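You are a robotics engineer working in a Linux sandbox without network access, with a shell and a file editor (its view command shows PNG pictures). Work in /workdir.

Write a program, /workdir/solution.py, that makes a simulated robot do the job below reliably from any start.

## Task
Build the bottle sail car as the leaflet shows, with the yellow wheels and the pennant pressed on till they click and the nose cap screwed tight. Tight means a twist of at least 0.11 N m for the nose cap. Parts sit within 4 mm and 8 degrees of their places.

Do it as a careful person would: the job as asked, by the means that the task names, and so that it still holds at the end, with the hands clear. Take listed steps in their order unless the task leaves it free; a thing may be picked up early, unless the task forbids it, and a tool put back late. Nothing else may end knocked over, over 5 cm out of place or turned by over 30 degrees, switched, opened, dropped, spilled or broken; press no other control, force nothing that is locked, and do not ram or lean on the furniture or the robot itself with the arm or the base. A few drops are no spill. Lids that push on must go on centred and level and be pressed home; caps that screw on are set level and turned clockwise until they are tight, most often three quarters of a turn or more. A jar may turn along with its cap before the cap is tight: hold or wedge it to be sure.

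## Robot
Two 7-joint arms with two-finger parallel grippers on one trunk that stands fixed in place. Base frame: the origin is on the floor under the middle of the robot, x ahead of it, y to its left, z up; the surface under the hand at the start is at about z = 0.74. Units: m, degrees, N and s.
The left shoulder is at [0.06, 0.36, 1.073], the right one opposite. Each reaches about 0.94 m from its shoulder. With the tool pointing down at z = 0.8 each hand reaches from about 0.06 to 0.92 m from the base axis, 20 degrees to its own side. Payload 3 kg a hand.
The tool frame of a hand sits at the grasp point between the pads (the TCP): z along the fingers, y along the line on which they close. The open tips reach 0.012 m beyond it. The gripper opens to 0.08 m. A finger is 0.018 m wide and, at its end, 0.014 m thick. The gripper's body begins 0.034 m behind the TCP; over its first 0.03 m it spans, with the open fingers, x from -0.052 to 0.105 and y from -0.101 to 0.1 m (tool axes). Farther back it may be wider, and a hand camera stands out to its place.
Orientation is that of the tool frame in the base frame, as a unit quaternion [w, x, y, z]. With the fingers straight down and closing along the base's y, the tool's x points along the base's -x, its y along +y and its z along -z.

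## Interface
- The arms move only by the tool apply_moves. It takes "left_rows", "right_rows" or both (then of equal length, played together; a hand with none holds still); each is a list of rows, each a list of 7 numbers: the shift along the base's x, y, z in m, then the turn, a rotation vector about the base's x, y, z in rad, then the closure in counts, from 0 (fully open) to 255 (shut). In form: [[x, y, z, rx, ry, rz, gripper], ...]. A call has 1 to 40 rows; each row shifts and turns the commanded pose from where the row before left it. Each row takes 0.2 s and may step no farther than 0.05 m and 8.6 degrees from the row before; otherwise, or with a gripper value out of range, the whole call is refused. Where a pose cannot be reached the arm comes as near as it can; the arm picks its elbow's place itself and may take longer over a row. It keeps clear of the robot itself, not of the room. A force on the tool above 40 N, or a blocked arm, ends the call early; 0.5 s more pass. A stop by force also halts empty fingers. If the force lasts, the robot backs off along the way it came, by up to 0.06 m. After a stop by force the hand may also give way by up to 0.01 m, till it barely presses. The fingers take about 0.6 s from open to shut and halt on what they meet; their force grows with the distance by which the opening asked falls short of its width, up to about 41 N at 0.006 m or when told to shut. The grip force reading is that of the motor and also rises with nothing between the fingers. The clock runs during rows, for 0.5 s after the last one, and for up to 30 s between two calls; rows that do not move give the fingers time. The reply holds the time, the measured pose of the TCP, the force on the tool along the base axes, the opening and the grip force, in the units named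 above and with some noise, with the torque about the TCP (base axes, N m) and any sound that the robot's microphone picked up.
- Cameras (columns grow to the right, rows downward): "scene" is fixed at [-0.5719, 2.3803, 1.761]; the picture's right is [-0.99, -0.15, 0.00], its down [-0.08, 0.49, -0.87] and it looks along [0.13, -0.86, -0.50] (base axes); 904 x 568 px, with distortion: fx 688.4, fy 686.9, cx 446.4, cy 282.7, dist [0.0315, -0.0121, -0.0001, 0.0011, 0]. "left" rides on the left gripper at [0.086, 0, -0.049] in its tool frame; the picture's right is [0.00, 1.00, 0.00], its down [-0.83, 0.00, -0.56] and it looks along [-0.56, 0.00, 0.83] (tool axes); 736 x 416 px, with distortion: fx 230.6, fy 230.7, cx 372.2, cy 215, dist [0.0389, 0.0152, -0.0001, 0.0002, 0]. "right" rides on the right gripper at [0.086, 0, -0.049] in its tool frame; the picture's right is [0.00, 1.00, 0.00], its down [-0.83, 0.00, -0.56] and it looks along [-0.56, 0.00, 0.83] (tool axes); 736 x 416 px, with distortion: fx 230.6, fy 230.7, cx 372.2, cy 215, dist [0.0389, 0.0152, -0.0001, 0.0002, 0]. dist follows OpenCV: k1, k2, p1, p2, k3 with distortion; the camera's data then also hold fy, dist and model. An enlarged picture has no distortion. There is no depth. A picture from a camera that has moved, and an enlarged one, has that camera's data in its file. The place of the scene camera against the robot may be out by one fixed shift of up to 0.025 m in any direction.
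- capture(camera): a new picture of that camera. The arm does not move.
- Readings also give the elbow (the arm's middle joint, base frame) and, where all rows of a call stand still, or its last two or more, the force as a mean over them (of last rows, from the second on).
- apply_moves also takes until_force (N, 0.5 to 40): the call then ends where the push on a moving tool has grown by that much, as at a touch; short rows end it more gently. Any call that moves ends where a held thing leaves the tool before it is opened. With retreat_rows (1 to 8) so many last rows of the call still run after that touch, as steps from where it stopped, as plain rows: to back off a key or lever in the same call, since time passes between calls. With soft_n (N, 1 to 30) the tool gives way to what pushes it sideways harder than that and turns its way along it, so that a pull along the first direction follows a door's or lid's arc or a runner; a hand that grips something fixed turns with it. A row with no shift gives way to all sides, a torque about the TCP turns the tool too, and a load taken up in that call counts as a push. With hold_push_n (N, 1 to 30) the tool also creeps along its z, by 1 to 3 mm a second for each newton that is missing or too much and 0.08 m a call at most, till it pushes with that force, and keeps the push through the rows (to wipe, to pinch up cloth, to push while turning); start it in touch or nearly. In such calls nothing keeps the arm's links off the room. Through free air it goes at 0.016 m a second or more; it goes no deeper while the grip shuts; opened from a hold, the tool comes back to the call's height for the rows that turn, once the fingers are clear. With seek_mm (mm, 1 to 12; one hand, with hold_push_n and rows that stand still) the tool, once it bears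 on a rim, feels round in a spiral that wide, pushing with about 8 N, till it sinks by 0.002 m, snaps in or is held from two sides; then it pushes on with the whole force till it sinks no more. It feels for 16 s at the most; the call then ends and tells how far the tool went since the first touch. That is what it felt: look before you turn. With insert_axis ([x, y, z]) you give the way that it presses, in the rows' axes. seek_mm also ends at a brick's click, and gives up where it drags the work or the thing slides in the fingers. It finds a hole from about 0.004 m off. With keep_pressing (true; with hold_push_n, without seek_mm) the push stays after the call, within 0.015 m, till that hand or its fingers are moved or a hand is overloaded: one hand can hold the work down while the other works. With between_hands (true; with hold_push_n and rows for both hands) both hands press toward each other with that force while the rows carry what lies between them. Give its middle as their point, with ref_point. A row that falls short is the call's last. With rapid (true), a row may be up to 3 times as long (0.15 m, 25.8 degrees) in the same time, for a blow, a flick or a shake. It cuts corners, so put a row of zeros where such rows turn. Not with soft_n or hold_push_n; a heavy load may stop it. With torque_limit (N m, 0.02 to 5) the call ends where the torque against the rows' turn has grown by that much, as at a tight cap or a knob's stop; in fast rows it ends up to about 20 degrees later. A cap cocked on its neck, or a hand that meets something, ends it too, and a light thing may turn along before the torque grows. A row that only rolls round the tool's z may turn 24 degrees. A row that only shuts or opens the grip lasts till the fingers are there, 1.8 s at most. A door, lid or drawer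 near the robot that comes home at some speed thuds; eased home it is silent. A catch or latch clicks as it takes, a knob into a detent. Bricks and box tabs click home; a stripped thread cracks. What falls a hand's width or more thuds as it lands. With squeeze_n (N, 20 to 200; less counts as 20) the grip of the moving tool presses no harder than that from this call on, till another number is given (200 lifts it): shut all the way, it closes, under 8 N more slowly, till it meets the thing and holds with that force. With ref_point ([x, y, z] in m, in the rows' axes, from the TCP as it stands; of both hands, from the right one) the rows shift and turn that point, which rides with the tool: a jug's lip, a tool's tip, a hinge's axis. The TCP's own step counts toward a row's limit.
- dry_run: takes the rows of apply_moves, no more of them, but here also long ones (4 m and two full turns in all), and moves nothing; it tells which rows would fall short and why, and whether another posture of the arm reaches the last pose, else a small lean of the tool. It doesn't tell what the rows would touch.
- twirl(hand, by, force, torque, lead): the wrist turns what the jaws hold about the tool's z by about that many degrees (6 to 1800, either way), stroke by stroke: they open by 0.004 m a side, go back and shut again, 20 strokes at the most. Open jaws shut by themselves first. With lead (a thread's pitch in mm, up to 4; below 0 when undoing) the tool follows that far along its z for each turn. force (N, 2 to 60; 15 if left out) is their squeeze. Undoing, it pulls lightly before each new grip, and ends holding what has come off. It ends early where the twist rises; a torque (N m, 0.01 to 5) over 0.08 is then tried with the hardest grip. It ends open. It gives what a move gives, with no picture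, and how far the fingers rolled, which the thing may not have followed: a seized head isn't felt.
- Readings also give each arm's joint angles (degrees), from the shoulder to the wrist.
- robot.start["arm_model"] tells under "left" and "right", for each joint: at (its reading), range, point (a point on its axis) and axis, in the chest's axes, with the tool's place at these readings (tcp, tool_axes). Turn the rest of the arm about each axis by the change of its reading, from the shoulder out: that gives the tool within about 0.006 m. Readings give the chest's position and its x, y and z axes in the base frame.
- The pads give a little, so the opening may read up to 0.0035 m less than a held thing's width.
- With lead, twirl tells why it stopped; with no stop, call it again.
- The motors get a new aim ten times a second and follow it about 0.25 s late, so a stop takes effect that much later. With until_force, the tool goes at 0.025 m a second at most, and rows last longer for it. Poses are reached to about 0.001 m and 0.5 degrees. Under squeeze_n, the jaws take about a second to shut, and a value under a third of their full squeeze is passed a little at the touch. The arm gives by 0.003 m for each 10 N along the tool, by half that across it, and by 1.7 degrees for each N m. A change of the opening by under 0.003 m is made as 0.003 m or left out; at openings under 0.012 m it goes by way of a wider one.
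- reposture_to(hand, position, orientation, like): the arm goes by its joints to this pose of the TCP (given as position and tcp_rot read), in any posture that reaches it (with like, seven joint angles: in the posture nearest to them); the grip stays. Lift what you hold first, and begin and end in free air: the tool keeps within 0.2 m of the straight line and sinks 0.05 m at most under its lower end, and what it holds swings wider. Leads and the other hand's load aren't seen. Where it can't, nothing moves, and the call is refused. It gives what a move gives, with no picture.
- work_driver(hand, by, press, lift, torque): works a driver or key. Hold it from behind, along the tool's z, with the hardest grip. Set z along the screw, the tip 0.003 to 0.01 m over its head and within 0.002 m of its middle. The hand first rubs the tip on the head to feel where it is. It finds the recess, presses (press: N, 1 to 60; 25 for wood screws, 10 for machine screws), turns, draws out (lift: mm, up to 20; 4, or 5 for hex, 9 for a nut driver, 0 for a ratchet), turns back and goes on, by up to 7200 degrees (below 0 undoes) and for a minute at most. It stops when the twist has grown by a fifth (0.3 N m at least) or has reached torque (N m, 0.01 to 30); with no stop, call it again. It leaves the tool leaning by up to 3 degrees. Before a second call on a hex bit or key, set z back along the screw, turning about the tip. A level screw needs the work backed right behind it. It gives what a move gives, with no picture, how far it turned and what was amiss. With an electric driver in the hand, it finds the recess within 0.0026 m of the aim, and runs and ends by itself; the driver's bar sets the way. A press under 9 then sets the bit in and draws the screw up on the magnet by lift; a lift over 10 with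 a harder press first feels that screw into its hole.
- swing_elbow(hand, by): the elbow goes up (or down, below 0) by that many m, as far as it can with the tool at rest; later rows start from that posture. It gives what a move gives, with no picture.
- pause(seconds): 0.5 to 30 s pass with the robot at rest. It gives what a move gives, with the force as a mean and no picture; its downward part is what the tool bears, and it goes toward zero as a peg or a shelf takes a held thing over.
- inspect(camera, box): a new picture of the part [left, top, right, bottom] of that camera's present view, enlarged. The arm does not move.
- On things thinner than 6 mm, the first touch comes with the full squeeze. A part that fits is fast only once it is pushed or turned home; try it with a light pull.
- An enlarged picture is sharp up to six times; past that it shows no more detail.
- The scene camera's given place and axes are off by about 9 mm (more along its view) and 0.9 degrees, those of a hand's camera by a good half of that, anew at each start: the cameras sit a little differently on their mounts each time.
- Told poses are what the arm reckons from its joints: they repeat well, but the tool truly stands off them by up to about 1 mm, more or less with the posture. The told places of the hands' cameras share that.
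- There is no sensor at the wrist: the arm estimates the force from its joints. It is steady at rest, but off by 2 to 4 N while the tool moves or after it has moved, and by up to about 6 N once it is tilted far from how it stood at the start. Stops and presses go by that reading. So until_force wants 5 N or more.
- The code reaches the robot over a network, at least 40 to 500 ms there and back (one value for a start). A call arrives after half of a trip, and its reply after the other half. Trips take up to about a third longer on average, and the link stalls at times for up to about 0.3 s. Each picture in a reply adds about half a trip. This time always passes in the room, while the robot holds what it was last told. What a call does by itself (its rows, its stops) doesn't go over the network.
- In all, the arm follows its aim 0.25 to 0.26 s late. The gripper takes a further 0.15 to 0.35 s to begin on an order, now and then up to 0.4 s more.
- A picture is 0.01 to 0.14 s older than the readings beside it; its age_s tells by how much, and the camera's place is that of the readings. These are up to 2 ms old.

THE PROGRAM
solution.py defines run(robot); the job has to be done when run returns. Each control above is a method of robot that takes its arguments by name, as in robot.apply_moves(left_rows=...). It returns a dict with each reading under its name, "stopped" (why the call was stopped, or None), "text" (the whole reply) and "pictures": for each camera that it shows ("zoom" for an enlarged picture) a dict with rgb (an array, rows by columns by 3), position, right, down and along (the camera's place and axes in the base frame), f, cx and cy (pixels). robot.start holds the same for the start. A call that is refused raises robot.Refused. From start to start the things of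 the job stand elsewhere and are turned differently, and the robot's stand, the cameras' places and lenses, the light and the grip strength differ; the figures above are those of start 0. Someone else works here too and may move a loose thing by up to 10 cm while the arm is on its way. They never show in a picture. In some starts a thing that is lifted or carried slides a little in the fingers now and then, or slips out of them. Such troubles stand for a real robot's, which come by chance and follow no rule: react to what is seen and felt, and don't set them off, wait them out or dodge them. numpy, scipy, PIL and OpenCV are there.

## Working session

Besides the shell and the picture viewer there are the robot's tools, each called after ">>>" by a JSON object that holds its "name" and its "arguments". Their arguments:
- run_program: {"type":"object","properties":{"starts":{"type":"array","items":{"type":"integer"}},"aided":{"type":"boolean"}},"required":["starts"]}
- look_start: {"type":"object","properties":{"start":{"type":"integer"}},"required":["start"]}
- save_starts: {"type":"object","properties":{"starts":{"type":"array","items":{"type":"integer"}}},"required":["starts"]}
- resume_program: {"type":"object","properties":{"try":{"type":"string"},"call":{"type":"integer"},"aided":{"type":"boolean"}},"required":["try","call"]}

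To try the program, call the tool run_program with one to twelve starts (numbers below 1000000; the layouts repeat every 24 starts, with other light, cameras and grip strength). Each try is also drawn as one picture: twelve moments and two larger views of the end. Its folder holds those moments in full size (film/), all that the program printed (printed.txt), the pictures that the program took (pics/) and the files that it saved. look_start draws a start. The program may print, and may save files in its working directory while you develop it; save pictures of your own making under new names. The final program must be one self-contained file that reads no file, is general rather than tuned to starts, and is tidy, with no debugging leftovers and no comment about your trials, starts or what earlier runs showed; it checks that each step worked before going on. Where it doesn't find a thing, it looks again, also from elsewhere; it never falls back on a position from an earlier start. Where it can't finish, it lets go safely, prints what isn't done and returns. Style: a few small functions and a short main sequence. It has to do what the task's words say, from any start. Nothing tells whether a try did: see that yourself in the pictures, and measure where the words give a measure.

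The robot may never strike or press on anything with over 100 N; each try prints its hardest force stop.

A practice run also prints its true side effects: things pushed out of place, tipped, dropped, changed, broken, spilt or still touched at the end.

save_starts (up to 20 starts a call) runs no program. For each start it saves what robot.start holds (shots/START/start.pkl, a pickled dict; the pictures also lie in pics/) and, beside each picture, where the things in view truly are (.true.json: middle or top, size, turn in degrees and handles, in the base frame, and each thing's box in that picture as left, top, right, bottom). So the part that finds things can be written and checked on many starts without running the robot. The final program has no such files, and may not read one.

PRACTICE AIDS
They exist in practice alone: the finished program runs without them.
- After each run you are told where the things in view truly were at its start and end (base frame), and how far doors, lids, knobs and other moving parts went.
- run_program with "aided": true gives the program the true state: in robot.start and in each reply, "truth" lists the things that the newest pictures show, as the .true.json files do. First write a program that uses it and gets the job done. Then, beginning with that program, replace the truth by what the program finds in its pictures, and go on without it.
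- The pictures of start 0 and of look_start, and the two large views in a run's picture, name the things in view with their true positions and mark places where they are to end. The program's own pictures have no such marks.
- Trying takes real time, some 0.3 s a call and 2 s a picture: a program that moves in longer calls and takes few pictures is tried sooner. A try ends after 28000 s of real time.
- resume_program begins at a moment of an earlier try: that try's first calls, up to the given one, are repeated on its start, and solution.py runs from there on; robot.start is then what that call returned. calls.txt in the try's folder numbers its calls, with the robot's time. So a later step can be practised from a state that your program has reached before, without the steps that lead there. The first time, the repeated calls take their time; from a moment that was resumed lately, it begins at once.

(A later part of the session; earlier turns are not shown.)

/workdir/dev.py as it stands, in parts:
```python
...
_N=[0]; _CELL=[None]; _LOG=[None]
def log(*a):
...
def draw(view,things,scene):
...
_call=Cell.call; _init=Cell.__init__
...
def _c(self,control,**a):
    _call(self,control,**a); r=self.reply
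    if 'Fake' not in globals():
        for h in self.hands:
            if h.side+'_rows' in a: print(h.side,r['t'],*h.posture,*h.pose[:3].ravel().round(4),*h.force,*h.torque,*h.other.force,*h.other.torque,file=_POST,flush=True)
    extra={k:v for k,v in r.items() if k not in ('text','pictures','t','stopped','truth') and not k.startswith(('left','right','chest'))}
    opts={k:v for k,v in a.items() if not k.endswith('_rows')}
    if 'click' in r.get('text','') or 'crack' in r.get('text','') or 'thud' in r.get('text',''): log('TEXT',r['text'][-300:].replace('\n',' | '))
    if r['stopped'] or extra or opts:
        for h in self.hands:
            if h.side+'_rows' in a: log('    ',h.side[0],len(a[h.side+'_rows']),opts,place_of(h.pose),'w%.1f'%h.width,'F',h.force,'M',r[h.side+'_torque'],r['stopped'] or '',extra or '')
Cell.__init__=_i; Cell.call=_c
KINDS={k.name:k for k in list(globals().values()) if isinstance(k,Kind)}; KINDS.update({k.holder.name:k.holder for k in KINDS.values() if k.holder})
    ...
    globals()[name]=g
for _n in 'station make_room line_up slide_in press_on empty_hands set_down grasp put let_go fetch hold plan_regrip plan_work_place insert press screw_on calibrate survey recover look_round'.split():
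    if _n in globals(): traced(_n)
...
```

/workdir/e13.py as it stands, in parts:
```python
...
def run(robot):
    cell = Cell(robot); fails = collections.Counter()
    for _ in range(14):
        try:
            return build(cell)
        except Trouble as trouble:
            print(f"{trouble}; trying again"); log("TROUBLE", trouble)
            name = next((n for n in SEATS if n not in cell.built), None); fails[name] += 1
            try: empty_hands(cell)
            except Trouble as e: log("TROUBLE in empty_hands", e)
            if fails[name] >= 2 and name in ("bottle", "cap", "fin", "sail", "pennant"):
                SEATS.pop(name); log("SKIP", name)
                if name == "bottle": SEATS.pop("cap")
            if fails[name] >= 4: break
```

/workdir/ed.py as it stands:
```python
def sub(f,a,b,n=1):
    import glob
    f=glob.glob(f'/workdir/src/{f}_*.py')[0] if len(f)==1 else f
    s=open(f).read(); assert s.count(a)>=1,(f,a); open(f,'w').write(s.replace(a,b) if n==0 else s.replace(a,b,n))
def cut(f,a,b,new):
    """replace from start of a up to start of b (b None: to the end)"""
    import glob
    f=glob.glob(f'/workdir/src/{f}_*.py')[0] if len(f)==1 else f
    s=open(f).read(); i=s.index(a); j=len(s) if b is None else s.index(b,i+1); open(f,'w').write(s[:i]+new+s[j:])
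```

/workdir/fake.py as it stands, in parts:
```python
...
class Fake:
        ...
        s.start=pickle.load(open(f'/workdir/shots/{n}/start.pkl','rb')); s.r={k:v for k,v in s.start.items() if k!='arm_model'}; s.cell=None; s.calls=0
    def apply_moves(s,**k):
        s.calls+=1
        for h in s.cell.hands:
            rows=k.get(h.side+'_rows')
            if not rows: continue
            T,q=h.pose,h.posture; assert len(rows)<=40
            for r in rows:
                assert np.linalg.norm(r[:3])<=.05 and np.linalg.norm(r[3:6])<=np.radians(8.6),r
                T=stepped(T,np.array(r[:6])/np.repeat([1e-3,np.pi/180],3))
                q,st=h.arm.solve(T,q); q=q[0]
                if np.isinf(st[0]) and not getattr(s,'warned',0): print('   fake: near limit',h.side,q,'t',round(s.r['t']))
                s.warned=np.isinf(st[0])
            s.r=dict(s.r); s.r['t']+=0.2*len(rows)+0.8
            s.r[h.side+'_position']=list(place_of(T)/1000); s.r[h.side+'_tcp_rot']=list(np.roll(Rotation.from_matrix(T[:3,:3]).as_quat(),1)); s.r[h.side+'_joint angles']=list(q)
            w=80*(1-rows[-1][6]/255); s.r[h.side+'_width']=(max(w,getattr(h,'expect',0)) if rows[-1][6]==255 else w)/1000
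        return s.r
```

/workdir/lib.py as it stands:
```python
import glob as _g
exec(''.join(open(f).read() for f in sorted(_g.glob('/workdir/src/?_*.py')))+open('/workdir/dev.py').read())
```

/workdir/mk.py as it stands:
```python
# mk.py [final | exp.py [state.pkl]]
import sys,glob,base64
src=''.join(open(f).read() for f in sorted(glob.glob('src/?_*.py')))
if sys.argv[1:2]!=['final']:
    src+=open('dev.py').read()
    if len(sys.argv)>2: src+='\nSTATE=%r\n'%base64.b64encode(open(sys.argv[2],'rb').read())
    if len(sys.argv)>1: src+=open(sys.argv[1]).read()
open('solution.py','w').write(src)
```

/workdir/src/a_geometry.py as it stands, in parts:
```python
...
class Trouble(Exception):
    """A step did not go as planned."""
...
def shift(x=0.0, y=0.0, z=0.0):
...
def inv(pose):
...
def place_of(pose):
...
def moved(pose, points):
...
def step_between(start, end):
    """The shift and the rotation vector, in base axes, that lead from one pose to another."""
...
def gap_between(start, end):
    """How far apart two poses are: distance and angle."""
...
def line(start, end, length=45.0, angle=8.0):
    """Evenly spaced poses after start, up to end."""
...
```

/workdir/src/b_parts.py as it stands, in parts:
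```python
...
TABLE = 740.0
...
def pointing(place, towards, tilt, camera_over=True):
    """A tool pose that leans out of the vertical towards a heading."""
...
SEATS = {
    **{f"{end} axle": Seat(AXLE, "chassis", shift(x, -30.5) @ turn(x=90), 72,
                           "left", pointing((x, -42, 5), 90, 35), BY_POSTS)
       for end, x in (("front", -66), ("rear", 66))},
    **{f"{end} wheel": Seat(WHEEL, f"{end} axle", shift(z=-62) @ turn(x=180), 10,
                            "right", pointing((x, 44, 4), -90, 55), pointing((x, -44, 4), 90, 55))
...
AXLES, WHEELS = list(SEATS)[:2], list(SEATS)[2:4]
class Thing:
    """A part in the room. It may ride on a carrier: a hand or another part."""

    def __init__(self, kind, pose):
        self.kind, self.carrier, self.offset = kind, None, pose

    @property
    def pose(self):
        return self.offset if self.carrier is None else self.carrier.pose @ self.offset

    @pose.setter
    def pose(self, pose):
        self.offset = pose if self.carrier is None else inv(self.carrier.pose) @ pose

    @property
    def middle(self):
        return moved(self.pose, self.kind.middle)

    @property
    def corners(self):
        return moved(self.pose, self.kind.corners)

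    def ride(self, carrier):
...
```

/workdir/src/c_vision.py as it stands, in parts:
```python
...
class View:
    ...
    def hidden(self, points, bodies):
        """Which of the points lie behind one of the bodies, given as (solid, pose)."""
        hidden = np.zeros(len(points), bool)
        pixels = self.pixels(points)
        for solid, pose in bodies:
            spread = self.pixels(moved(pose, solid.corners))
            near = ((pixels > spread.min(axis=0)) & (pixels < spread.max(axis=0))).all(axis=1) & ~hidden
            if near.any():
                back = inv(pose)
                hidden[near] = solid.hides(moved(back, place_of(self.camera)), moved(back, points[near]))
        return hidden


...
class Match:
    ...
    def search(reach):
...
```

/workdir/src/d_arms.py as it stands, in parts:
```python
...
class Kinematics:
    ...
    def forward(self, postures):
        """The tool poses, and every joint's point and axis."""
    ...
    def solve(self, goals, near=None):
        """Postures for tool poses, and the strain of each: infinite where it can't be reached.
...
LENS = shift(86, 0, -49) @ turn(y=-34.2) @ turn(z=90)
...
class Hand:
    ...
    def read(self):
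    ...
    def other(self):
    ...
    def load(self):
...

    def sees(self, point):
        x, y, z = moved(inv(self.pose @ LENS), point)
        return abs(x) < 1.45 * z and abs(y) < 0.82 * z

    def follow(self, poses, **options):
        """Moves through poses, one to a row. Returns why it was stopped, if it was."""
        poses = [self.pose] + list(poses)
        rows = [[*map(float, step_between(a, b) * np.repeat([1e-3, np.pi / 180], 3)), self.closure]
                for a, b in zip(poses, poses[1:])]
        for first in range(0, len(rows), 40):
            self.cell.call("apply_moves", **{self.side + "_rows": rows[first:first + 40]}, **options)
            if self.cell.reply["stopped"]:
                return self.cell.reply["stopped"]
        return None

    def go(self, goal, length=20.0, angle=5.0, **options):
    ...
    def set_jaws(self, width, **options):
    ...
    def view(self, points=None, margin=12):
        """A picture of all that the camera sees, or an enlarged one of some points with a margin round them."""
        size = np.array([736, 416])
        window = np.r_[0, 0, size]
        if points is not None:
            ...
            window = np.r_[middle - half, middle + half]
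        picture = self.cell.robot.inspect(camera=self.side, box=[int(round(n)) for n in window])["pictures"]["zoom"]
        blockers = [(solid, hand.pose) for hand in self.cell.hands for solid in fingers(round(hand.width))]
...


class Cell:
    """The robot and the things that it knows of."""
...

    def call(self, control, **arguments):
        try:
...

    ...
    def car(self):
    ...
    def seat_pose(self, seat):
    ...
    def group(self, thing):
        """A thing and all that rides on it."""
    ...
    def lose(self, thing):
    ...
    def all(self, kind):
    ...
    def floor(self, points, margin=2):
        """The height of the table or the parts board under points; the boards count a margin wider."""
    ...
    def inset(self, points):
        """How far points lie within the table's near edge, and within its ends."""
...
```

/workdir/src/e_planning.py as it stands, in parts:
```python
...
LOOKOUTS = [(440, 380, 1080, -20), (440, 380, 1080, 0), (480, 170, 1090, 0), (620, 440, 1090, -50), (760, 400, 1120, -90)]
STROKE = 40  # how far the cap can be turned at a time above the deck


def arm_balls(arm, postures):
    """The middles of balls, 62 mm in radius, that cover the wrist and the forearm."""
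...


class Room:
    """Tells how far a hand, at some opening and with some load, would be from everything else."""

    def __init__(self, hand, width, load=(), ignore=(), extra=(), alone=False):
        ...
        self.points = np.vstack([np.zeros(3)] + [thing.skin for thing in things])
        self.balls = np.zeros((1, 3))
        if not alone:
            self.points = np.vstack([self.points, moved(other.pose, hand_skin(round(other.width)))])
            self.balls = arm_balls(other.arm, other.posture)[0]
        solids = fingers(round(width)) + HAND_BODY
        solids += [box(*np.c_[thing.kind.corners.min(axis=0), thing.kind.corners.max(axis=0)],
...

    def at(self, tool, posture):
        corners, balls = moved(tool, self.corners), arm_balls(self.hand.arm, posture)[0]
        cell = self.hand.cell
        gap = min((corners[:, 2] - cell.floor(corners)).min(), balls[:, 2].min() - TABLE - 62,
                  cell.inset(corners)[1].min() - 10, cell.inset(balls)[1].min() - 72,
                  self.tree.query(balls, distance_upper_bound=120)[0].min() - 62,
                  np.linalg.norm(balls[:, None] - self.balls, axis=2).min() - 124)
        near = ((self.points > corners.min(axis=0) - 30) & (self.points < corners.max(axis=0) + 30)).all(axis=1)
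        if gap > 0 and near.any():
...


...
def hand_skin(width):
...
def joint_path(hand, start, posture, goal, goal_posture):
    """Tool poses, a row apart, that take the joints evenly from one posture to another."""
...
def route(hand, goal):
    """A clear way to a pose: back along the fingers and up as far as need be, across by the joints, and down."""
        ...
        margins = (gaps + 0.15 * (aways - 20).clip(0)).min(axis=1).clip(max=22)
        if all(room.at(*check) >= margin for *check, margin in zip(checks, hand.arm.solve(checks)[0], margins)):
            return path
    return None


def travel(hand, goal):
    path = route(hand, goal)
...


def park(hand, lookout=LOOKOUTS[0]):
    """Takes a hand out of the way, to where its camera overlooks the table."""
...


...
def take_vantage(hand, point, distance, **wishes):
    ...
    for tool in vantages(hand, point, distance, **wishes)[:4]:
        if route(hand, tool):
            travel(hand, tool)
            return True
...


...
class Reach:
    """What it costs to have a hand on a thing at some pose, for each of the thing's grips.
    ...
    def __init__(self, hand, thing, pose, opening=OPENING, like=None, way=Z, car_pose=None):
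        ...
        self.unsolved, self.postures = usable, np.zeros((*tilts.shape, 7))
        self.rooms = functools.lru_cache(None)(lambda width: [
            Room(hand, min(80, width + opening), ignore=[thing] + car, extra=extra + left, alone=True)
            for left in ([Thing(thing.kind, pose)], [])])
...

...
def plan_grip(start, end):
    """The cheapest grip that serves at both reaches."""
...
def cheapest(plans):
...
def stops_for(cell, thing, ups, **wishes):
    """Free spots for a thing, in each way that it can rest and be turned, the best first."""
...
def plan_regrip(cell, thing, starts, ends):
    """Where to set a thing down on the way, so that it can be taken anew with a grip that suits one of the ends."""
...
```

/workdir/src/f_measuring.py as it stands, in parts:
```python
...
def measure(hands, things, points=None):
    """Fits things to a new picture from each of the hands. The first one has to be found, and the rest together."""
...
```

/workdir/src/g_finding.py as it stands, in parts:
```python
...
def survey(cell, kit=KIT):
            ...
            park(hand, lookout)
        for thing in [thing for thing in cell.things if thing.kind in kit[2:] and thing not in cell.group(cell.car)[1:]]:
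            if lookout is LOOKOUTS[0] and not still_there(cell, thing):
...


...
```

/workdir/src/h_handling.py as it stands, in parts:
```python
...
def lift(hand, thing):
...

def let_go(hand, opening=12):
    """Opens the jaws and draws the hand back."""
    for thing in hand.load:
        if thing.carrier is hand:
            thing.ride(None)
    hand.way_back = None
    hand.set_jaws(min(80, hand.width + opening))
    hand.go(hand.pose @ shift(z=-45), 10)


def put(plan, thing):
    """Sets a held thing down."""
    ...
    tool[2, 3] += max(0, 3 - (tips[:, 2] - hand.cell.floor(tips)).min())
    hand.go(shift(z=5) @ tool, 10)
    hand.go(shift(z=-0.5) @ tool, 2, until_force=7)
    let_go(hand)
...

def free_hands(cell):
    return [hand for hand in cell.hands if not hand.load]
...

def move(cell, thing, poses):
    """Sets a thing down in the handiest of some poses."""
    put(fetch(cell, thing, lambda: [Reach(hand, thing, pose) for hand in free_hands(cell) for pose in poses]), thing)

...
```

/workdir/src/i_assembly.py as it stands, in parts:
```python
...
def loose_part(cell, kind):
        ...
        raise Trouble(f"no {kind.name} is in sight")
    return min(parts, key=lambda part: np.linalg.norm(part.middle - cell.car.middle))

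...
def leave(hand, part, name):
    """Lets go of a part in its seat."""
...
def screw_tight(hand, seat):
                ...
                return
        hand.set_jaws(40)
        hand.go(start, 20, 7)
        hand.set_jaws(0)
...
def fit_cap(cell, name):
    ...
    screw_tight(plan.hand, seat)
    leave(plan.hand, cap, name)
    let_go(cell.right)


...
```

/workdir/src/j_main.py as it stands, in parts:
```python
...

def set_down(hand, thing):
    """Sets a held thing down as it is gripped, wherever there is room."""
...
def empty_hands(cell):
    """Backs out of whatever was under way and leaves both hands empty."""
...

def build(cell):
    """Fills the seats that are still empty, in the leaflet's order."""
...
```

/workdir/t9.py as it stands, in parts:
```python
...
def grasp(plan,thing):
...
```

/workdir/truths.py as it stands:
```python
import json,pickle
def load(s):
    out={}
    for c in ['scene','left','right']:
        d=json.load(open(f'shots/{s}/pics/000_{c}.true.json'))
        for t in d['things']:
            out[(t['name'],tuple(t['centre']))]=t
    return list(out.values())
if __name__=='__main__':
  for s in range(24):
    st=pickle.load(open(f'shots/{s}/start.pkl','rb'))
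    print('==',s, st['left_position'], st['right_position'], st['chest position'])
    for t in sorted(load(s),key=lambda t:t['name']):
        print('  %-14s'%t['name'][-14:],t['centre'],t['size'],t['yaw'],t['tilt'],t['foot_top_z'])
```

View /tmp/m.png

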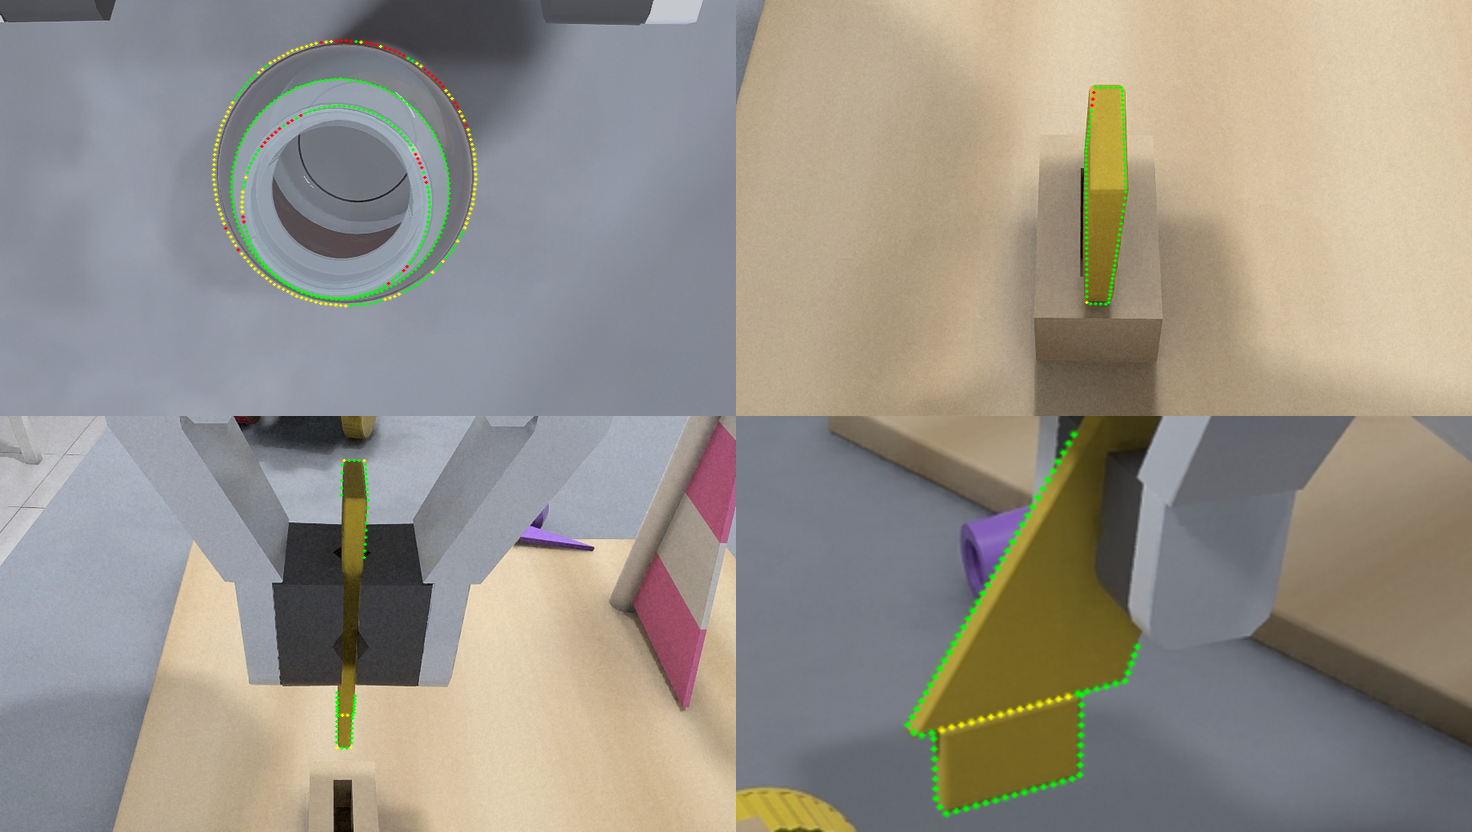

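```bash
cd /workdir; cat > e14.py <<'E'

def run(robot):
    cell = Cell(robot); L,R=cell.left,cell.right; rng=np.random.default_rng(0); data=[]
    park(L); park(R)
    for k,(rp,lp) in enumerate([(pointing((667,-49,1000),180,12),pointing((560,300,1050),-20,10,False)),
               (pointing((660,-30,950),90,40),pointing((560,300,1050),-20,10,False)),
               (pointing((660,0,950),90,25,False),pointing((600,300,1000),-90,35)),
               (pointing((660,0,950),0,5,False),pointing((600,300,1000),-90,35))]):
        park(L); travel(R,rp); travel(L,lp)
        n=0
        while n<60:
            g=pointing(place_of(rp)+rng.uniform((-220,-60,-120),(150,200,150)),rng.uniform(-180,180),rng.uniform(0,55),rng.random()<.5)
            q,s=L.arm.solve(g)
            if s[0]>1: continue
            room=Room(L,80); gap=room.at(g,q[0])
            if gap<-10: continue
            path=joint_path(L,L.pose,L.posture,g,q[0])
            if len(path)>40: continue
            qs=L.arm.solve(np.array(path))[0]; gaps=[room.at(a,b) for a,b in zip(path,qs)]
            if min(gaps)<gap-1 or (gap>=30 and rng.random()<.6): continue
            poses=[L.pose]+path
            rows=[[*map(float, step_between(a, b) * np.repeat([1e-3, np.pi / 180], 3)), 0] for a, b in zip(poses, poses[1:])]
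            t=time.time(); r=robot.dry_run(left_rows=rows); n+=1
            log(k,len(rows),'gap %.0f'%gap,'%.1fs'%(time.time()-t),r['text'] if n>1 else r)
            data.append(dict(R=R.pose,Rq=R.posture,path=path,qs=qs,text=r['text']))
    pickle.dump(data,open('dry.pkl','wb'))
E
python mk.py e14.py
```

```text
(no output)
```

>>> {"name": "run_program", "arguments": {"starts": [0]}}

```text
start 0: the program ran to its end; ended at 230 s after 253 calls; force stops 0; side effects: none; picture: runs/023_start0/film.png
truly, at the start (base frame, m): car chassis middle [0.608, 0.142, 0.762], turned -125.0 degrees; wheel axle middle [0.575, 0.505, 0.77], turned -99.0 degrees; wheel axle middle [0.564, 0.431, 0.77], turned -99.0 degrees; body bottle middle [0.915, 0.446, 0.802], turned -50.0 degrees; sail mast middle [0.705, -0.248, 0.836], turned -88.0 degrees; striped sail middle [0.686, -0.129, 0.794], turned -88.0 degrees; tail fin middle [0.575, -0.231, 0.774], turned -88.0 degrees; cap wheel middle [0.697, 0.488, 0.77], turned -99.0 degrees; cap wheel middle [0.685, 0.414, 0.77], turned -99.0 degrees; nose cap middle [0.662, 0.55, 0.753], turned -45.0 degrees; mast pennant middle [0.663, -0.229, 0.754], turned 70.0 degrees; sail car second parts board middle [0.627, -0.171, 0.757], turned -88.0 degrees; sail car first parts board middle [0.616, 0.423, 0.756], turned -99.0 degrees
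truly, at the end (base frame, m): car chassis middle [0.608, 0.142, 0.762], turned -125.0 degrees; wheel axle middle [0.575, 0.505, 0.77], turned -99.0 degrees; wheel axle middle [0.564, 0.431, 0.77], turned -99.0 degrees; body bottle middle [0.915, 0.446, 0.802], turned -50.0 degrees; sail mast middle [0.705, -0.248, 0.836], turned -88.0 degrees; striped sail middle [0.686, -0.129, 0.794], turned -88.0 degrees; tail fin middle [0.575, -0.231, 0.774], turned -88.0 degrees; cap wheel middle [0.697, 0.488, 0.77], turned -99.0 degrees; cap wheel middle [0.685, 0.414, 0.77], turned -99.0 degrees; nose cap middle [0.662, 0.55, 0.753], turned -45.0 degrees; mast pennant middle [0.663, -0.229, 0.754], turned 70.0 degrees; sail car second parts board middle [0.627, -0.171, 0.757], turned -88.0 degrees; sail car first parts board middle [0.616, 0.423, 0.756], turned -99.0 degrees; leaflet middle [0.924, 0.127, 0.873], turned -88.0 degrees
```

```bash
cd /workdir/runs/023_start0; head -2 log.txt | cut -c1-400; grep -c "would fall short" log.txt; grep "would fall short" log.txt | awk 'NR%14==1' | cut -c1-520; grep -v "would fall short" log.txt | awk '{print $5}' | sort -n | uniq -c | tr '\n' ' '; echo; grep "would fall short" log.txt | awk '{print $5}' | sort -n | uniq -c | tr '\n' ' '; grep -o "row [0-9]*: [^;]*;" log.txt | sed 's/row [0-9]*: //' | sort | uniq -c | sort -rn | head
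```

```text
  16.4 0 10 gap 26 1.0s {'stopped': None, 'text': 'every row is in reach', 'every row is in reach': '', 'pictures': {}}
  16.4 0 8 gap 22 0.7s every row is in reach
49
  16.4 0 19 gap -7 1.7s left hand would fall short: row 12, 13, 14, 15, 16, 17, 18, 19 (row 12: the arm would meet the other arm; short by 0.005 m and 2.0 degrees; no clear posture reaches the last pose from here; it does with the tool turned by [21.0, -21.0, 0.0] degrees about the base axes)
  16.4 0 20 gap -9 1.3s left hand would fall short: row 15, 16, 17, 18, 19, 20 (row 15: the arm would meet the other arm; short by 0.011 m and 5.0 degrees; no clear posture reaches the last pose from here)
 126.9 2 20 gap 15 1.7s left hand would fall short: row 19, 20 (row 19: the arm would meet the other arm; short by 0.013 m and 8.0 degrees; no clear posture reaches the last pose from here; it does with the tool turned by [-14.0, 5.0, 1.0] degrees about the base axes)
 183.0 3 27 gap -5 2.1s left hand would fall short: row 22, 23, 24, 25, 26, 27 (row 22: the arm would meet the other arm; short by 0.004 m and 3.0 degrees; no clear posture reaches the last pose from here; it does with the tool turned by [-10.0, -11.0, 0.0] degrees about the base axes)
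      2 -10       3 -9       3 -8       3 -7       3 -6       3 -5       4 -4       3 -3       5 -1       1 -0       1 0       5 1       3 2       9 3       2 4       1 5       5 6       7 7       3 8       5 9       2 10       5 11       3 12       4 13       2 14       2 15       1 16       2 17       4 18       2 19       6 20       2 21       4 22       3 23       1 24       3 25       2 26       2 27       2 28       1 29      67 30 
      1 -10       5 -9       2 -8       1 -7       3 -6       1 -5       2 -4       4 -3       1 -2       1 -0       2 1       1 2       2 3       2 4       2 5       1 6       3 7       1 9       1 14       1 15       1 18       1 29      10 30      49 the arm would meet the other arm;
```

```bash
cd /workdir; cat > /tmp/dry.py <<'E'
import os,re; os.chdir('/workdir'); import sys; sys.path.insert(0,'.')
exec(open('fake.py').read())
r=Fake(0); cell=Cell(r); L,R=cell.hands
D=pickle.load(open('runs/023_start0/dry.pkl','rb'))
def segs(h,q,T):
    _,p,a=h.arm.forward(q[None]); p,a=p[0],a[0]
    return p,a
p,a=segs(L,L.posture,L.pose); print(moved(inv(L.pose),p).round(), (a@L.pose[:3,:3]).round(2))
def pts(h,q,T):
    p,a=segs(h,q,T); s=np.linspace(0,1,12)[:,None]
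    S=lambda a,b:a+s*(b-a)
    return dict(fore=S(p[3],p[5]),w6=S(p[5]-40*a[5],p[5]+40*a[5]),link=S(moved(T,(0,0,-130)),moved(T,(0,0,-230))),slab=S(moved(T,(0,-70,-70)),moved(T,(0,70,-70))),cam=moved(T,[(86,0,-62)]),fing=S(moved(T,(0,-45,-5)),moved(T,(0,45,-5))))
rows=[]
for d in D:
    m=re.search(r'\(row (\d+)',d['text']); k=int(m.group(1))-1 if m else None
    B=pts(R,d['Rq'],d['R'])
    for i in range(len(d['path']) if k is None else k+1):
        A=pts(L,d['qs'][i],d['path'][i])
        rows.append((i==k,np.array([[np.linalg.norm(x[:,None]-y,axis=2).min() for y in B.values()] for x in A.values()])))
y=np.array([r[0] for r in rows]); Dm=np.array([r[1] for r in rows]); names=list(B)
print(names); print('least distance among free rows'); print(Dm[~y].min(axis=0).round()); print(np.percentile(Dm[~y],0.5,axis=0).round())
from scipy.optimize import differential_evolution
def loss(r):
    g=(Dm-r[:,None]-r).min(axis=(1,2))
    return np.where(y,1,0)@np.log1p(np.exp(g/4)).clip(max=6)+np.where(y,0,1)@np.log1p(np.exp(-g/4)).clip(max=6)
res=differential_evolution(loss,[(10,120)]*6,seed=0,maxiter=80); print(res.x.round(),res.fun)
g=(Dm-res.x[:,None]-res.x).min(axis=(1,2)); print(np.sort(g[y]).round()); print(np.sort(g[~y])[:30].round())
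for i in np.where(y)[0]:
    G=Dm[i]-res.x[:,None]-res.x; j=np.unravel_index(G.argmin(),G.shape); print(names[j[0]]+'-'+names[j[1]],round(G.min()),end='; ')
E
OMP_NUM_THREADS=1 python /tmp/dry.py
```

```text
[[ 445.  131.  -76.]
 [ 445.  131.  -76.]
 [ 492.  139. -389.]
 [ 414.  116. -401.]
 [  85.   24. -208.]
 [  85.   24. -208.]
 [  -0.    0. -101.]] [[ 0.   0.   1. ]
 [-0.2  1.  -0. ]
 [-0.1 -0.   1. ]
 [-0.3  1.  -0. ]
 [ 0.7  0.2 -0.7]
 [-0.3  1.   0. ]
 [ 0.   0.  -1. ]]
['fore', 'w6', 'link', 'slab', 'cam', 'fing']
least distance among free rows
[[209. 170. 153. 139. 133. 162.]
 [179. 145. 118. 115. 102. 138.]
 [155. 125. 121.  77.  68.  83.]
 [136. 112.  75.  64.  55.  44.]
 [134. 104.  74.  48.  50.   9.]
 [139. 115.  60.  23.  14.  48.]]
[[231. 196. 184. 168. 162. 191.]
 [201. 170. 147. 141. 139. 168.]
 [174. 140. 149. 117. 115. 123.]
 [154. 128. 110.  80.  81.  69.]
 [172. 144. 128.  76. 105.  96.]
 [181. 154. 110.  63.  72.  74.]]
[105.  78.  53.  30.  10.  10.] 118.21565066114132
[-24. -20. -19. -16. -15. -15. -12. -10. -10. -10. -10.  -8.  -8.  -7.  -6.  -5.  -5.  -3.  -2.  -1.  -0.  -0.   0.   0.   2.   2.   2.   2.   3.   3.   3.   4.   4.   5.   5.   7.   8.   8.   8.
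  10.  13.  13.  14.  14.  15.  16.  16.  17.  20.]
[-17. -17. -13. -13. -11. -10.  -8.  -7.  -6.  -6.  -4.  -4.  -4.  -3.  -2.  -2.  -1.  -1.  -0.  -0.  -0.   1.   1.   1.   3.   3.   3.   3.   3.   3.]
link-fore 4; slab-w6 17; cam-w6 13; link-w6 3; slab-w6 14; slab-w6 15; slab-w6 7; slab-fore 8; slab-w6 20; slab-link -5; slab-w6 2; link-fore 14; fore-w6 -15; link-w6 2; link-w6 13; link-w6 4; fing-cam -6; slab-w6 2; slab-w6 0; slab-w6 -5; cam-w6 -12; link-w6 2; link-fore -8; cam-link 3; link-w6 0; link-fore 16; link-fore -1; link-w6 -7; link-w6 -10; cam-w6 5; slab-w6 16; link-w6 0; cam-fore -10; cam-w6 -10; link-w6 -16; w6-link -20; link-w6 3; link-w6 -10; slab-w6 -2; slab-w6 5; link-w6 0; link-w6 -19; slab-w6 8; slab-w6 10; w6-link -3; link-w6 8; link-w6 -8; link-w6 -15; link-w6 -24; 
```

```bash
cd /workdir; python - <<'E'
from ed import *
# --- arms
cut('d','    @property\n    def eye','    def sees','''    @property
    def held(self):
        return next((thing for thing in self.cell.things if thing.carrier is self), None)

    @property
    def eye(self):
        return place_of(self.pose @ LENS)

''')
cut('d','    def follow(','    def go(','''    def rows(self, poses):
        poses = [self.pose] + list(poses)
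        return [[*map(float, step_between(a, b) * np.repeat([1e-3, np.pi / 180], 3)), self.closure]
                for a, b in zip(poses, poses[1:])]

    def can_follow(self, poses):
        """Asks the robot whether the arm would get through some poses."""
        rows = self.rows(poses[::-int(np.ceil(len(poses) / 40))][::-1])
        return "fall short" not in self.cell.ask("dry_run", **{self.side + "_rows": rows})["text"]

    def follow(self, poses, **options):
        """Moves through poses, one to a row. Returns why it was stopped, if it was."""
        rows = self.rows(poses)
        for first in range(0, len(rows), 40):
            self.cell.call("apply_moves", **{self.side + "_rows": rows[first:first + 40]}, **options)
            if self.cell.reply["stopped"]:
                return self.cell.reply["stopped"]
        return None

''')
sub('d','self.cell.robot.inspect(camera=self.side, box=[int(round(n)) for n in window])','self.cell.ask("inspect", camera=self.side, box=[int(round(n)) for n in window])')
cut('d','    def call(','    @property\n    def car','''    def ask(self, control, **arguments):
        try:
            return getattr(self.robot, control)(**arguments)
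        except self.robot.Refused as refusal:
            raise Trouble(f"the robot refused {control}: {refusal}") from refusal

    def call(self, control, **arguments):
        """Makes a move and takes in the readings, the sounds and any slip."""
        self.reply = self.ask(control, **arguments)
        self.clicks += any(sound in (self.reply.get("heard") or "") for sound in ("snap", "click"))
        for hand in self.hands:
            hand.read()
        stop = self.reply["stopped"] or ""
        for hand in self.hands:
            if "left the tool" in stop and f"{hand.side} hand" in stop:
                if hand.held:
                    self.lose(hand.held)
                raise Trouble(f"something slipped out of the {hand.side} hand")

''')
# --- planning
cut('e','def arm_balls','class Room','''def arm_balls(arm, posture, tool):
    """The middles of balls along an arm: five for forearm and wrist, and then the hand's."""
    _, (points,), (axes,) = arm.forward(posture[None])
    elbow, wrist = points[3], points[5]
    return np.vstack([wrist + np.outer((0.25, 0.5, 0.75), elbow - wrist), wrist + np.outer((50, -50), axes[5]),
                      moved(tool, [(0, 0, -130), (0, 0, -180), (0, 0, -230), (0, -70, -70), (0, 0, -70), (0, 70, -70)])])


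''')
sub('e','STROKE = 40','ELBOW_ROOM = np.repeat([100, 76, 54, 30], [3, 2, 3, 3])  # round each of these balls the robot lets no other arm in\nSTROKE = 40')
sub('e','''        self.balls = np.zeros((1, 3))
        if not alone:''','''        self.balls = arm_balls(other.arm, other.posture, other.pose) + 1e4 * alone
        if not alone:''')
sub('e','''            self.balls = arm_balls(other.arm, other.posture)[0]
''','')
cut('e','    def at(self, tool, posture)','        near = (','''    def at(self, tool, posture):
        corners, balls = moved(tool, self.corners), arm_balls(self.hand.arm, posture, tool)
        cell, arm = self.hand.cell, balls[:5]
        gap = min((corners[:, 2] - cell.floor(corners)).min(), arm[:, 2].min() - TABLE - 62,
                  cell.inset(corners)[1].min() - 10, cell.inset(arm)[1].min() - 72,
                  self.tree.query(arm, distance_upper_bound=120)[0].min() - 62,
                  (np.linalg.norm(balls[:, None] - self.balls, axis=2) - ELBOW_ROOM[:, None] - ELBOW_ROOM).min())
''')
sub('e','''        if all(room.at(*check) >= margin for *check, margin in zip(checks, hand.arm.solve(checks)[0], margins)):
            return path''','''        clear = all(room.at(*check) >= margin for *check, margin in zip(checks, hand.arm.solve(checks)[0], margins))
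        if clear and hand.can_follow(path):
            return path''')
cut('e','def travel(','def park','''def travel(hand, goal, path=None):
    path = path or route(hand, goal)
    if path is None:
        raise Trouble(f"the {hand.side} hand has no clear way")
    stop = hand.follow(path + [goal] * 2)
    if stop or max(gap_between(hand.pose, goal) / (4, 2)) > 1:
        raise Trouble(f"the {hand.side} hand did not arrive: {stop}")


''')
sub('e','''        if route(hand, tool):
            travel(hand, tool)''','''        if path := route(hand, tool):
            travel(hand, tool, path)''')
sub('e','''ignore=[thing] + car, extra=extra + left, alone=True)''','''ignore=[thing] + car, extra=extra + left, alone=alone)''')
sub('e','''        self.rooms = functools''','''        alone = like is not None or not hand.other.held
        self.rooms = functools''')
# --- handling
cut('h','def let_go(','def put(','''def let_go(hand, opening=12):
    """Opens the jaws and draws the hand back."""
    if hand.held:
        hand.held.ride(None)
    hand.way_back = None
    hand.set_jaws(min(80, hand.width + opening))
    hand.go(hand.pose @ shift(z=-45), 10)


''')
sub('h','''    hand.go(shift(z=5) @ tool, 10)
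    hand.go(shift(z=-0.5) @ tool, 2, until_force=7)''','''    hand.follow(line(hand.pose, shift(z=5) @ tool, 5) + line(shift(z=5) @ tool, shift(z=-0.5) @ tool, 2), until_force=7)''')
cut('h','def free_hands(','def move(','''def set_down(hand):
    """Sets the held thing down as it is gripped. Tells whether there was a place for that."""
    cell, thing = hand.cell, hand.held
    for _, pose in stops_for(cell, thing, thing.kind.stops, near=thing.middle[:2]):
        reach = Reach(hand, thing, pose, 12)
        if (plan := plan_grip(reach, reach)).cost < np.inf:
            put(plan, thing)
            return True
    return False


def lower(hand):
    """Lowers the held thing, however it lies in the hand, till it touches the table, and lets go of it."""
    cell, thing = hand.cell, hand.held
    spots = [] if thing is cell.car else stops_for(cell, thing, thing.kind.stops, near=thing.middle[:2])[:6]
    for _, spot in spots:
        above = shift(*(moved(spot, thing.kind.middle) - thing.middle)[:2]) @ hand.pose
        if path := route(hand, above):
            hand.follow(path)
            break
    hand.go(shift(z=TABLE - moved(hand.pose, hand_skin(80))[:, 2].min()) @ hand.pose, 4, until_force=6)
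    let_go(hand)


def free_hands(cell):
    return [hand for hand in cell.hands if not hand.held]


def fetch(cell, thing, wanted):
    """Gets a thing into a hand with a grip that suits one of the wanted reaches, by way of the table if need be."""
    if thing.carrier in cell.hands:
        plan = cheapest(plan_grip(end, end) for end in wanted() if end.hand is thing.carrier)
        if plan.cost < np.inf:
            return plan
        lower(thing.carrier)
        raise Trouble(f"the {thing.kind.name} has to be taken anew")
    for _ in range(6):
        starts, ends = {hand: Reach(hand, thing, thing.pose) for hand in free_hands(cell)}, wanted()
        ends = [end for end in ends if end.hand in starts]
        direct = cheapest(plan_grip(starts[end.hand], end) for end in ends)
        plan = direct if direct.cost < np.inf else plan_regrip(cell, thing, starts.values(), ends)
        if plan.cost == np.inf:
            break
        if grasp(plan, thing):
            lift(plan.hand, thing)
            if plan is direct:
                return plan
            put(plan, thing)
    raise Trouble(f"no grip on the {thing.kind.name} serves")


''')
sub('h','for hand in free_hands(cell) for pose in poses]','for hand in cell.hands for pose in poses]')
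sub('i','''    return min(parts, key=lambda part: np.linalg.norm(part.middle - cell.car.middle))''','''    return min(parts, key=lambda part: (part.carrier is None, np.linalg.norm(part.middle - cell.car.middle)))''')
sub('g','''thing.kind in kit[2:] and thing not in cell.group(cell.car)[1:]]''','''thing.kind in kit[2:] and thing.carrier is None]''')
cut('j','def set_down','def build','''def back_off(hand):
    """Backs a hand out of whatever was under way. It keeps a part only if that can't be set down properly."""
    if hand.held and hand.width < 1.5:
        hand.cell.lose(hand.held)
    if hand.held and hand.way_back is not None:
        hand.go(hand.way_back, 3, 2)
        hand.way_back = None
    try:
        if hand.held and hand.held is not hand.cell.car:
            measure([hand], [hand.held])
            if not set_down(hand):
                return
    except Trouble as trouble:
        print(trouble)
    if hand.held:
        lower(hand)
    elif hand.closure:
        let_go(hand)
    hand.set_jaws(80)


def recover(cell):
    for hand in sorted(cell.hands, key=lambda hand: hand.closure < 255 or hand.held in (None, cell.car)):
        back_off(hand)


''')
sub('j','empty_hands(cell)','recover(cell)',0)
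sub('e13.py','empty_hands','recover',0)
sub('dev.py',"'station make_room","'lower back_off station make_room")
sub('dev.py','''    _call(self,control,**a); r=self.reply
''','''    try: _call(self,control,**a)
    except Trouble: log('SLIP/REFUSED',self.reply['text'][-200:].replace('\\n',' | ')); raise
    r=self.reply
''')
sub('dev.py','Cell.__init__=_i;','''_ask=Cell.ask
def _a(self,control,**a):
    r=_ask(self,control,**a)
    if control=='dry_run' and 'short' in r['text']: log('   DRY',len(list(a.values())[0]),r['text'][:170])
    return r
Cell.ask=_a; Cell.__init__=_i;''')
sub('fake.py','    def apply_moves',"    def dry_run(s,**k): return dict(text='')\n    def apply_moves")
E
cat > e15.py <<'E'

# dev: no axles or wheels; skip a step that failed twice
for _k in AXLES + WHEELS: SEATS.pop(_k)
E
cat e13.py >> e15.py
(OMP_NUM_THREADS=1 timeout 500 python t9.py 1 2 > /tmp/f1.txt 2>&1 &) ; OMP_NUM_THREADS=1 timeout 500 python t9.py 6 8 2>&1 | tail; cat /tmp/f1.txt
```

```text
== layout 6
   built 10 sim 835 s, calls 380, cpu 71 s
== layout 8
   built 10 sim 885 s, calls 399, cpu 85 s
== layout 1
   built 10 sim 906 s, calls 402, cpu 93 s
== layout 2
```

```bash
cd /workdir; python - <<'E'
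from ed import *
sub('i','''        hand.set_jaws(40)
''','''        peek(cell, axis)
        hand.set_jaws(40)
''')
sub('i','''    leave(plan.hand, cap, name)
''','''    leave(plan.hand, cap, name)
    peek(cell, cell.seat_pose(seat))
''')
open('dev.py','a').write('''def peek(cell,pose):
    if 'Fake' in globals(): return
    _N[0]+=1; vs=[h.view(place_of(pose),35) for h in cell.hands]; log('  peek#%d'%_N[0])
    cv2.imwrite(f'fit{_N[0]:03d}.jpg',np.hstack([draw(v,[],[]) for v in vs])[...,::-1])
''')
E
cat /tmp/f1.txt; python mk.py e15.py; (OMP_NUM_THREADS=1 nice timeout 3000 python t9.py 19 20 21 22 23 9 > /tmp/f1.txt 2>&1 &)
```

```text
== layout 1
   built 10 sim 906 s, calls 402, cpu 93 s
== layout 2
   built 10 sim 877 s, calls 391, cpu 66 s
```

>>> {"name": "run_program", "arguments": {"starts": [73,78,80]}}

```text
start 73: the program ran to its end; ended at 554 s after 319 calls; force stops 0; side effects: none; picture: runs/024_start73/film.png
truly, at the start (base frame, m): car chassis middle [0.685, 0.002, 0.762], turned -112.0 degrees; wheel axle middle [0.688, 0.356, 0.77], turned -98.0 degrees; wheel axle middle [0.677, 0.282, 0.77], turned -98.0 degrees; body bottle middle [0.547, 0.1, 0.802], turned -83.0 degrees; sail mast middle [0.752, -0.371, 0.837], turned -87.0 degrees; striped sail middle [0.733, -0.253, 0.794], turned -87.0 degrees; tail fin middle [0.623, -0.356, 0.774], turned -87.0 degrees; cap wheel middle [0.81, 0.34, 0.77], turned -98.0 degrees; cap wheel middle [0.799, 0.266, 0.77], turned -98.0 degrees; nose cap middle [0.555, 0.021, 0.746], turned 124.0 degrees; mast pennant middle [0.543, -0.118, 0.745], turned 3.0 degrees; sail car first parts board middle [0.73, 0.274, 0.756], turned -98.0 degrees
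truly, at the end (base frame, m): car chassis middle [0.684, 0.001, 0.762], turned -112.0 degrees; wheel axle middle [0.688, 0.356, 0.77], turned -98.0 degrees; wheel axle middle [0.677, 0.282, 0.77], turned -98.0 degrees; body bottle middle [0.692, 0.024, 0.779], turned 158.0 degrees; sail mast middle [0.632, -0.049, 0.77], turned -106.0 degrees; striped sail middle [0.733, -0.253, 0.794], turned -87.0 degrees; tail fin middle [0.65, -0.084, 0.782], turned -113.0 degrees; cap wheel middle [0.81, 0.34, 0.77], turned -98.0 degrees; cap wheel middle [0.799, 0.266, 0.77], turned -98.0 degrees; nose cap middle [0.554, 0.023, 0.746], turned 124.0 degrees; mast pennant middle [0.543, -0.118, 0.745], turned 3.0 degrees; sail car second parts board middle [0.675, -0.295, 0.757], turned -87.0 degrees
no grip on the cap serves; trying again
no grip on the cap serves; trying again
something slipped out of the right hand; trying again
no grip on the mast serves; trying again
no grip on the mast serves; trying again
no grip on the mast serves; trying again

start 78: the program ran to its end; ended at 711 s after 403 calls; force stops 0; side effects: car pennant is still touched; picture: runs/024_start78/film.png
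truly, at the start (base frame, m): car chassis middle [0.662, 0.045, 0.762], turned -94.0 degrees; wheel axle middle [0.612, 0.388, 0.77], turned -87.0 degrees; wheel axle middle [0.616, 0.314, 0.77], turned -87.0 degrees; body bottle middle [0.824, 0.066, 0.802], turned -118.0 degrees; sail mast middle [0.792, -0.349, 0.836], turned -91.0 degrees; striped sail middle [0.778, -0.23, 0.794], turned -91.0 degrees; tail fin middle [0.662, -0.326, 0.774], turned -91.0 degrees; cap wheel middle [0.735, 0.396, 0.77], turned -87.0 degrees; cap wheel middle [0.738, 0.322, 0.77], turned -87.0 degrees; nose cap middle [0.68, 0.519, 0.746], turned -85.0 degrees; mast pennant middle [0.719, -0.209, 0.754], turned -122.0 degrees; sail car first parts board middle [0.669, 0.316, 0.756], turned -87.0 degrees; sail car second parts board middle [0.718, -0.269, 0.757], turned -91.0 degrees
truly, at the end (base frame, m): car chassis middle [0.662, 0.046, 0.762], turned -95.0 degrees; wheel axle middle [0.612, 0.388, 0.77], turned -87.0 degrees; wheel axle middle [0.616, 0.314, 0.77], turned -87.0 degrees; body bottle middle [0.663, 0.071, 0.778], turned -4.0 degrees; sail mast middle [0.657, -0.004, 0.845], turned -113.0 degrees; striped sail middle [0.655, -0.034, 0.871], turned -95.0 degrees; tail fin middle [0.654, -0.045, 0.782], turned -95.0 degrees; cap wheel middle [0.735, 0.396, 0.77], turned -87.0 degrees; cap wheel middle [0.738, 0.322, 0.77], turned -87.0 degrees; nose cap middle [0.68, 0.519, 0.746], turned -85.0 degrees; mast pennant middle [0.452, -0.363, 1.081], turned 102.0 degrees; sail car first parts board middle [0.669, 0.316, 0.756], turned -87.0 degrees; sail car second parts board middle [0.718, -0.269, 0.757], turned -91.0 degrees
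no grip on the cap serves; trying again
no grip on the cap serves; trying again
the mast is not where it was; trying again
the mast is not where it was; trying again

start 80: the program ran to its end; ended at 708 s after 414 calls; force stops 0; side effects: none; picture: runs/024_start80/film.png
truly, at the start (base frame, m): car chassis middle [0.719, 0.123, 0.762], turned -82.0 degrees; wheel axle middle [0.643, 0.497, 0.77], turned -99.0 degrees; wheel axle middle [0.631, 0.423, 0.77], turned -99.0 degrees; body bottle middle [0.613, 0.206, 0.802], turned -69.0 degrees; sail mast middle [0.745, -0.26, 0.836], turned -80.0 degrees; striped sail middle [0.711, -0.145, 0.794], turned -80.0 degrees; tail fin middle [0.614, -0.26, 0.774], turned -80.0 degrees; cap wheel middle [0.765, 0.48, 0.77], turned -99.0 degrees; cap wheel middle [0.753, 0.406, 0.77], turned -99.0 degrees; nose cap middle [0.615, 0.0, 0.746], turned 6.0 degrees; mast pennant middle [0.554, -0.151, 0.754], turned 175.0 degrees; sail car second parts board middle [0.658, -0.194, 0.757], turned -80.0 degrees; sail car first parts board middle [0.684, 0.415, 0.756], turned -99.0 degrees
truly, at the end (base frame, m): car chassis middle [0.719, 0.123, 0.762], turned -82.0 degrees; wheel axle middle [0.643, 0.497, 0.77], turned -99.0 degrees; wheel axle middle [0.631, 0.423, 0.77], turned -99.0 degrees; body bottle middle [0.576, 0.645, 0.802], turned 6.0 degrees; sail mast middle [0.728, 0.074, 0.845], turned -137.0 degrees; striped sail middle [0.757, 0.065, 0.87], turned -17.0 degrees; tail fin middle [0.731, 0.033, 0.782], turned -82.0 degrees; cap wheel middle [0.765, 0.48, 0.77], turned -99.0 degrees; cap wheel middle [0.753, 0.406, 0.77], turned -99.0 degrees; nose cap middle [0.615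, 0.0, 0.746], turned 6.0 degrees; mast pennant middle [0.731, 0.06, 0.94], turned -85.0 degrees; sail car first parts board middle [0.684, 0.415, 0.756], turned -99.0 degrees; sail car second parts board middle [0.658, -0.194, 0.757], turned -80.0 degrees
something slipped out of the left hand; trying again
the bottle is not where it was; trying again
something slipped out of the right hand; trying again
```

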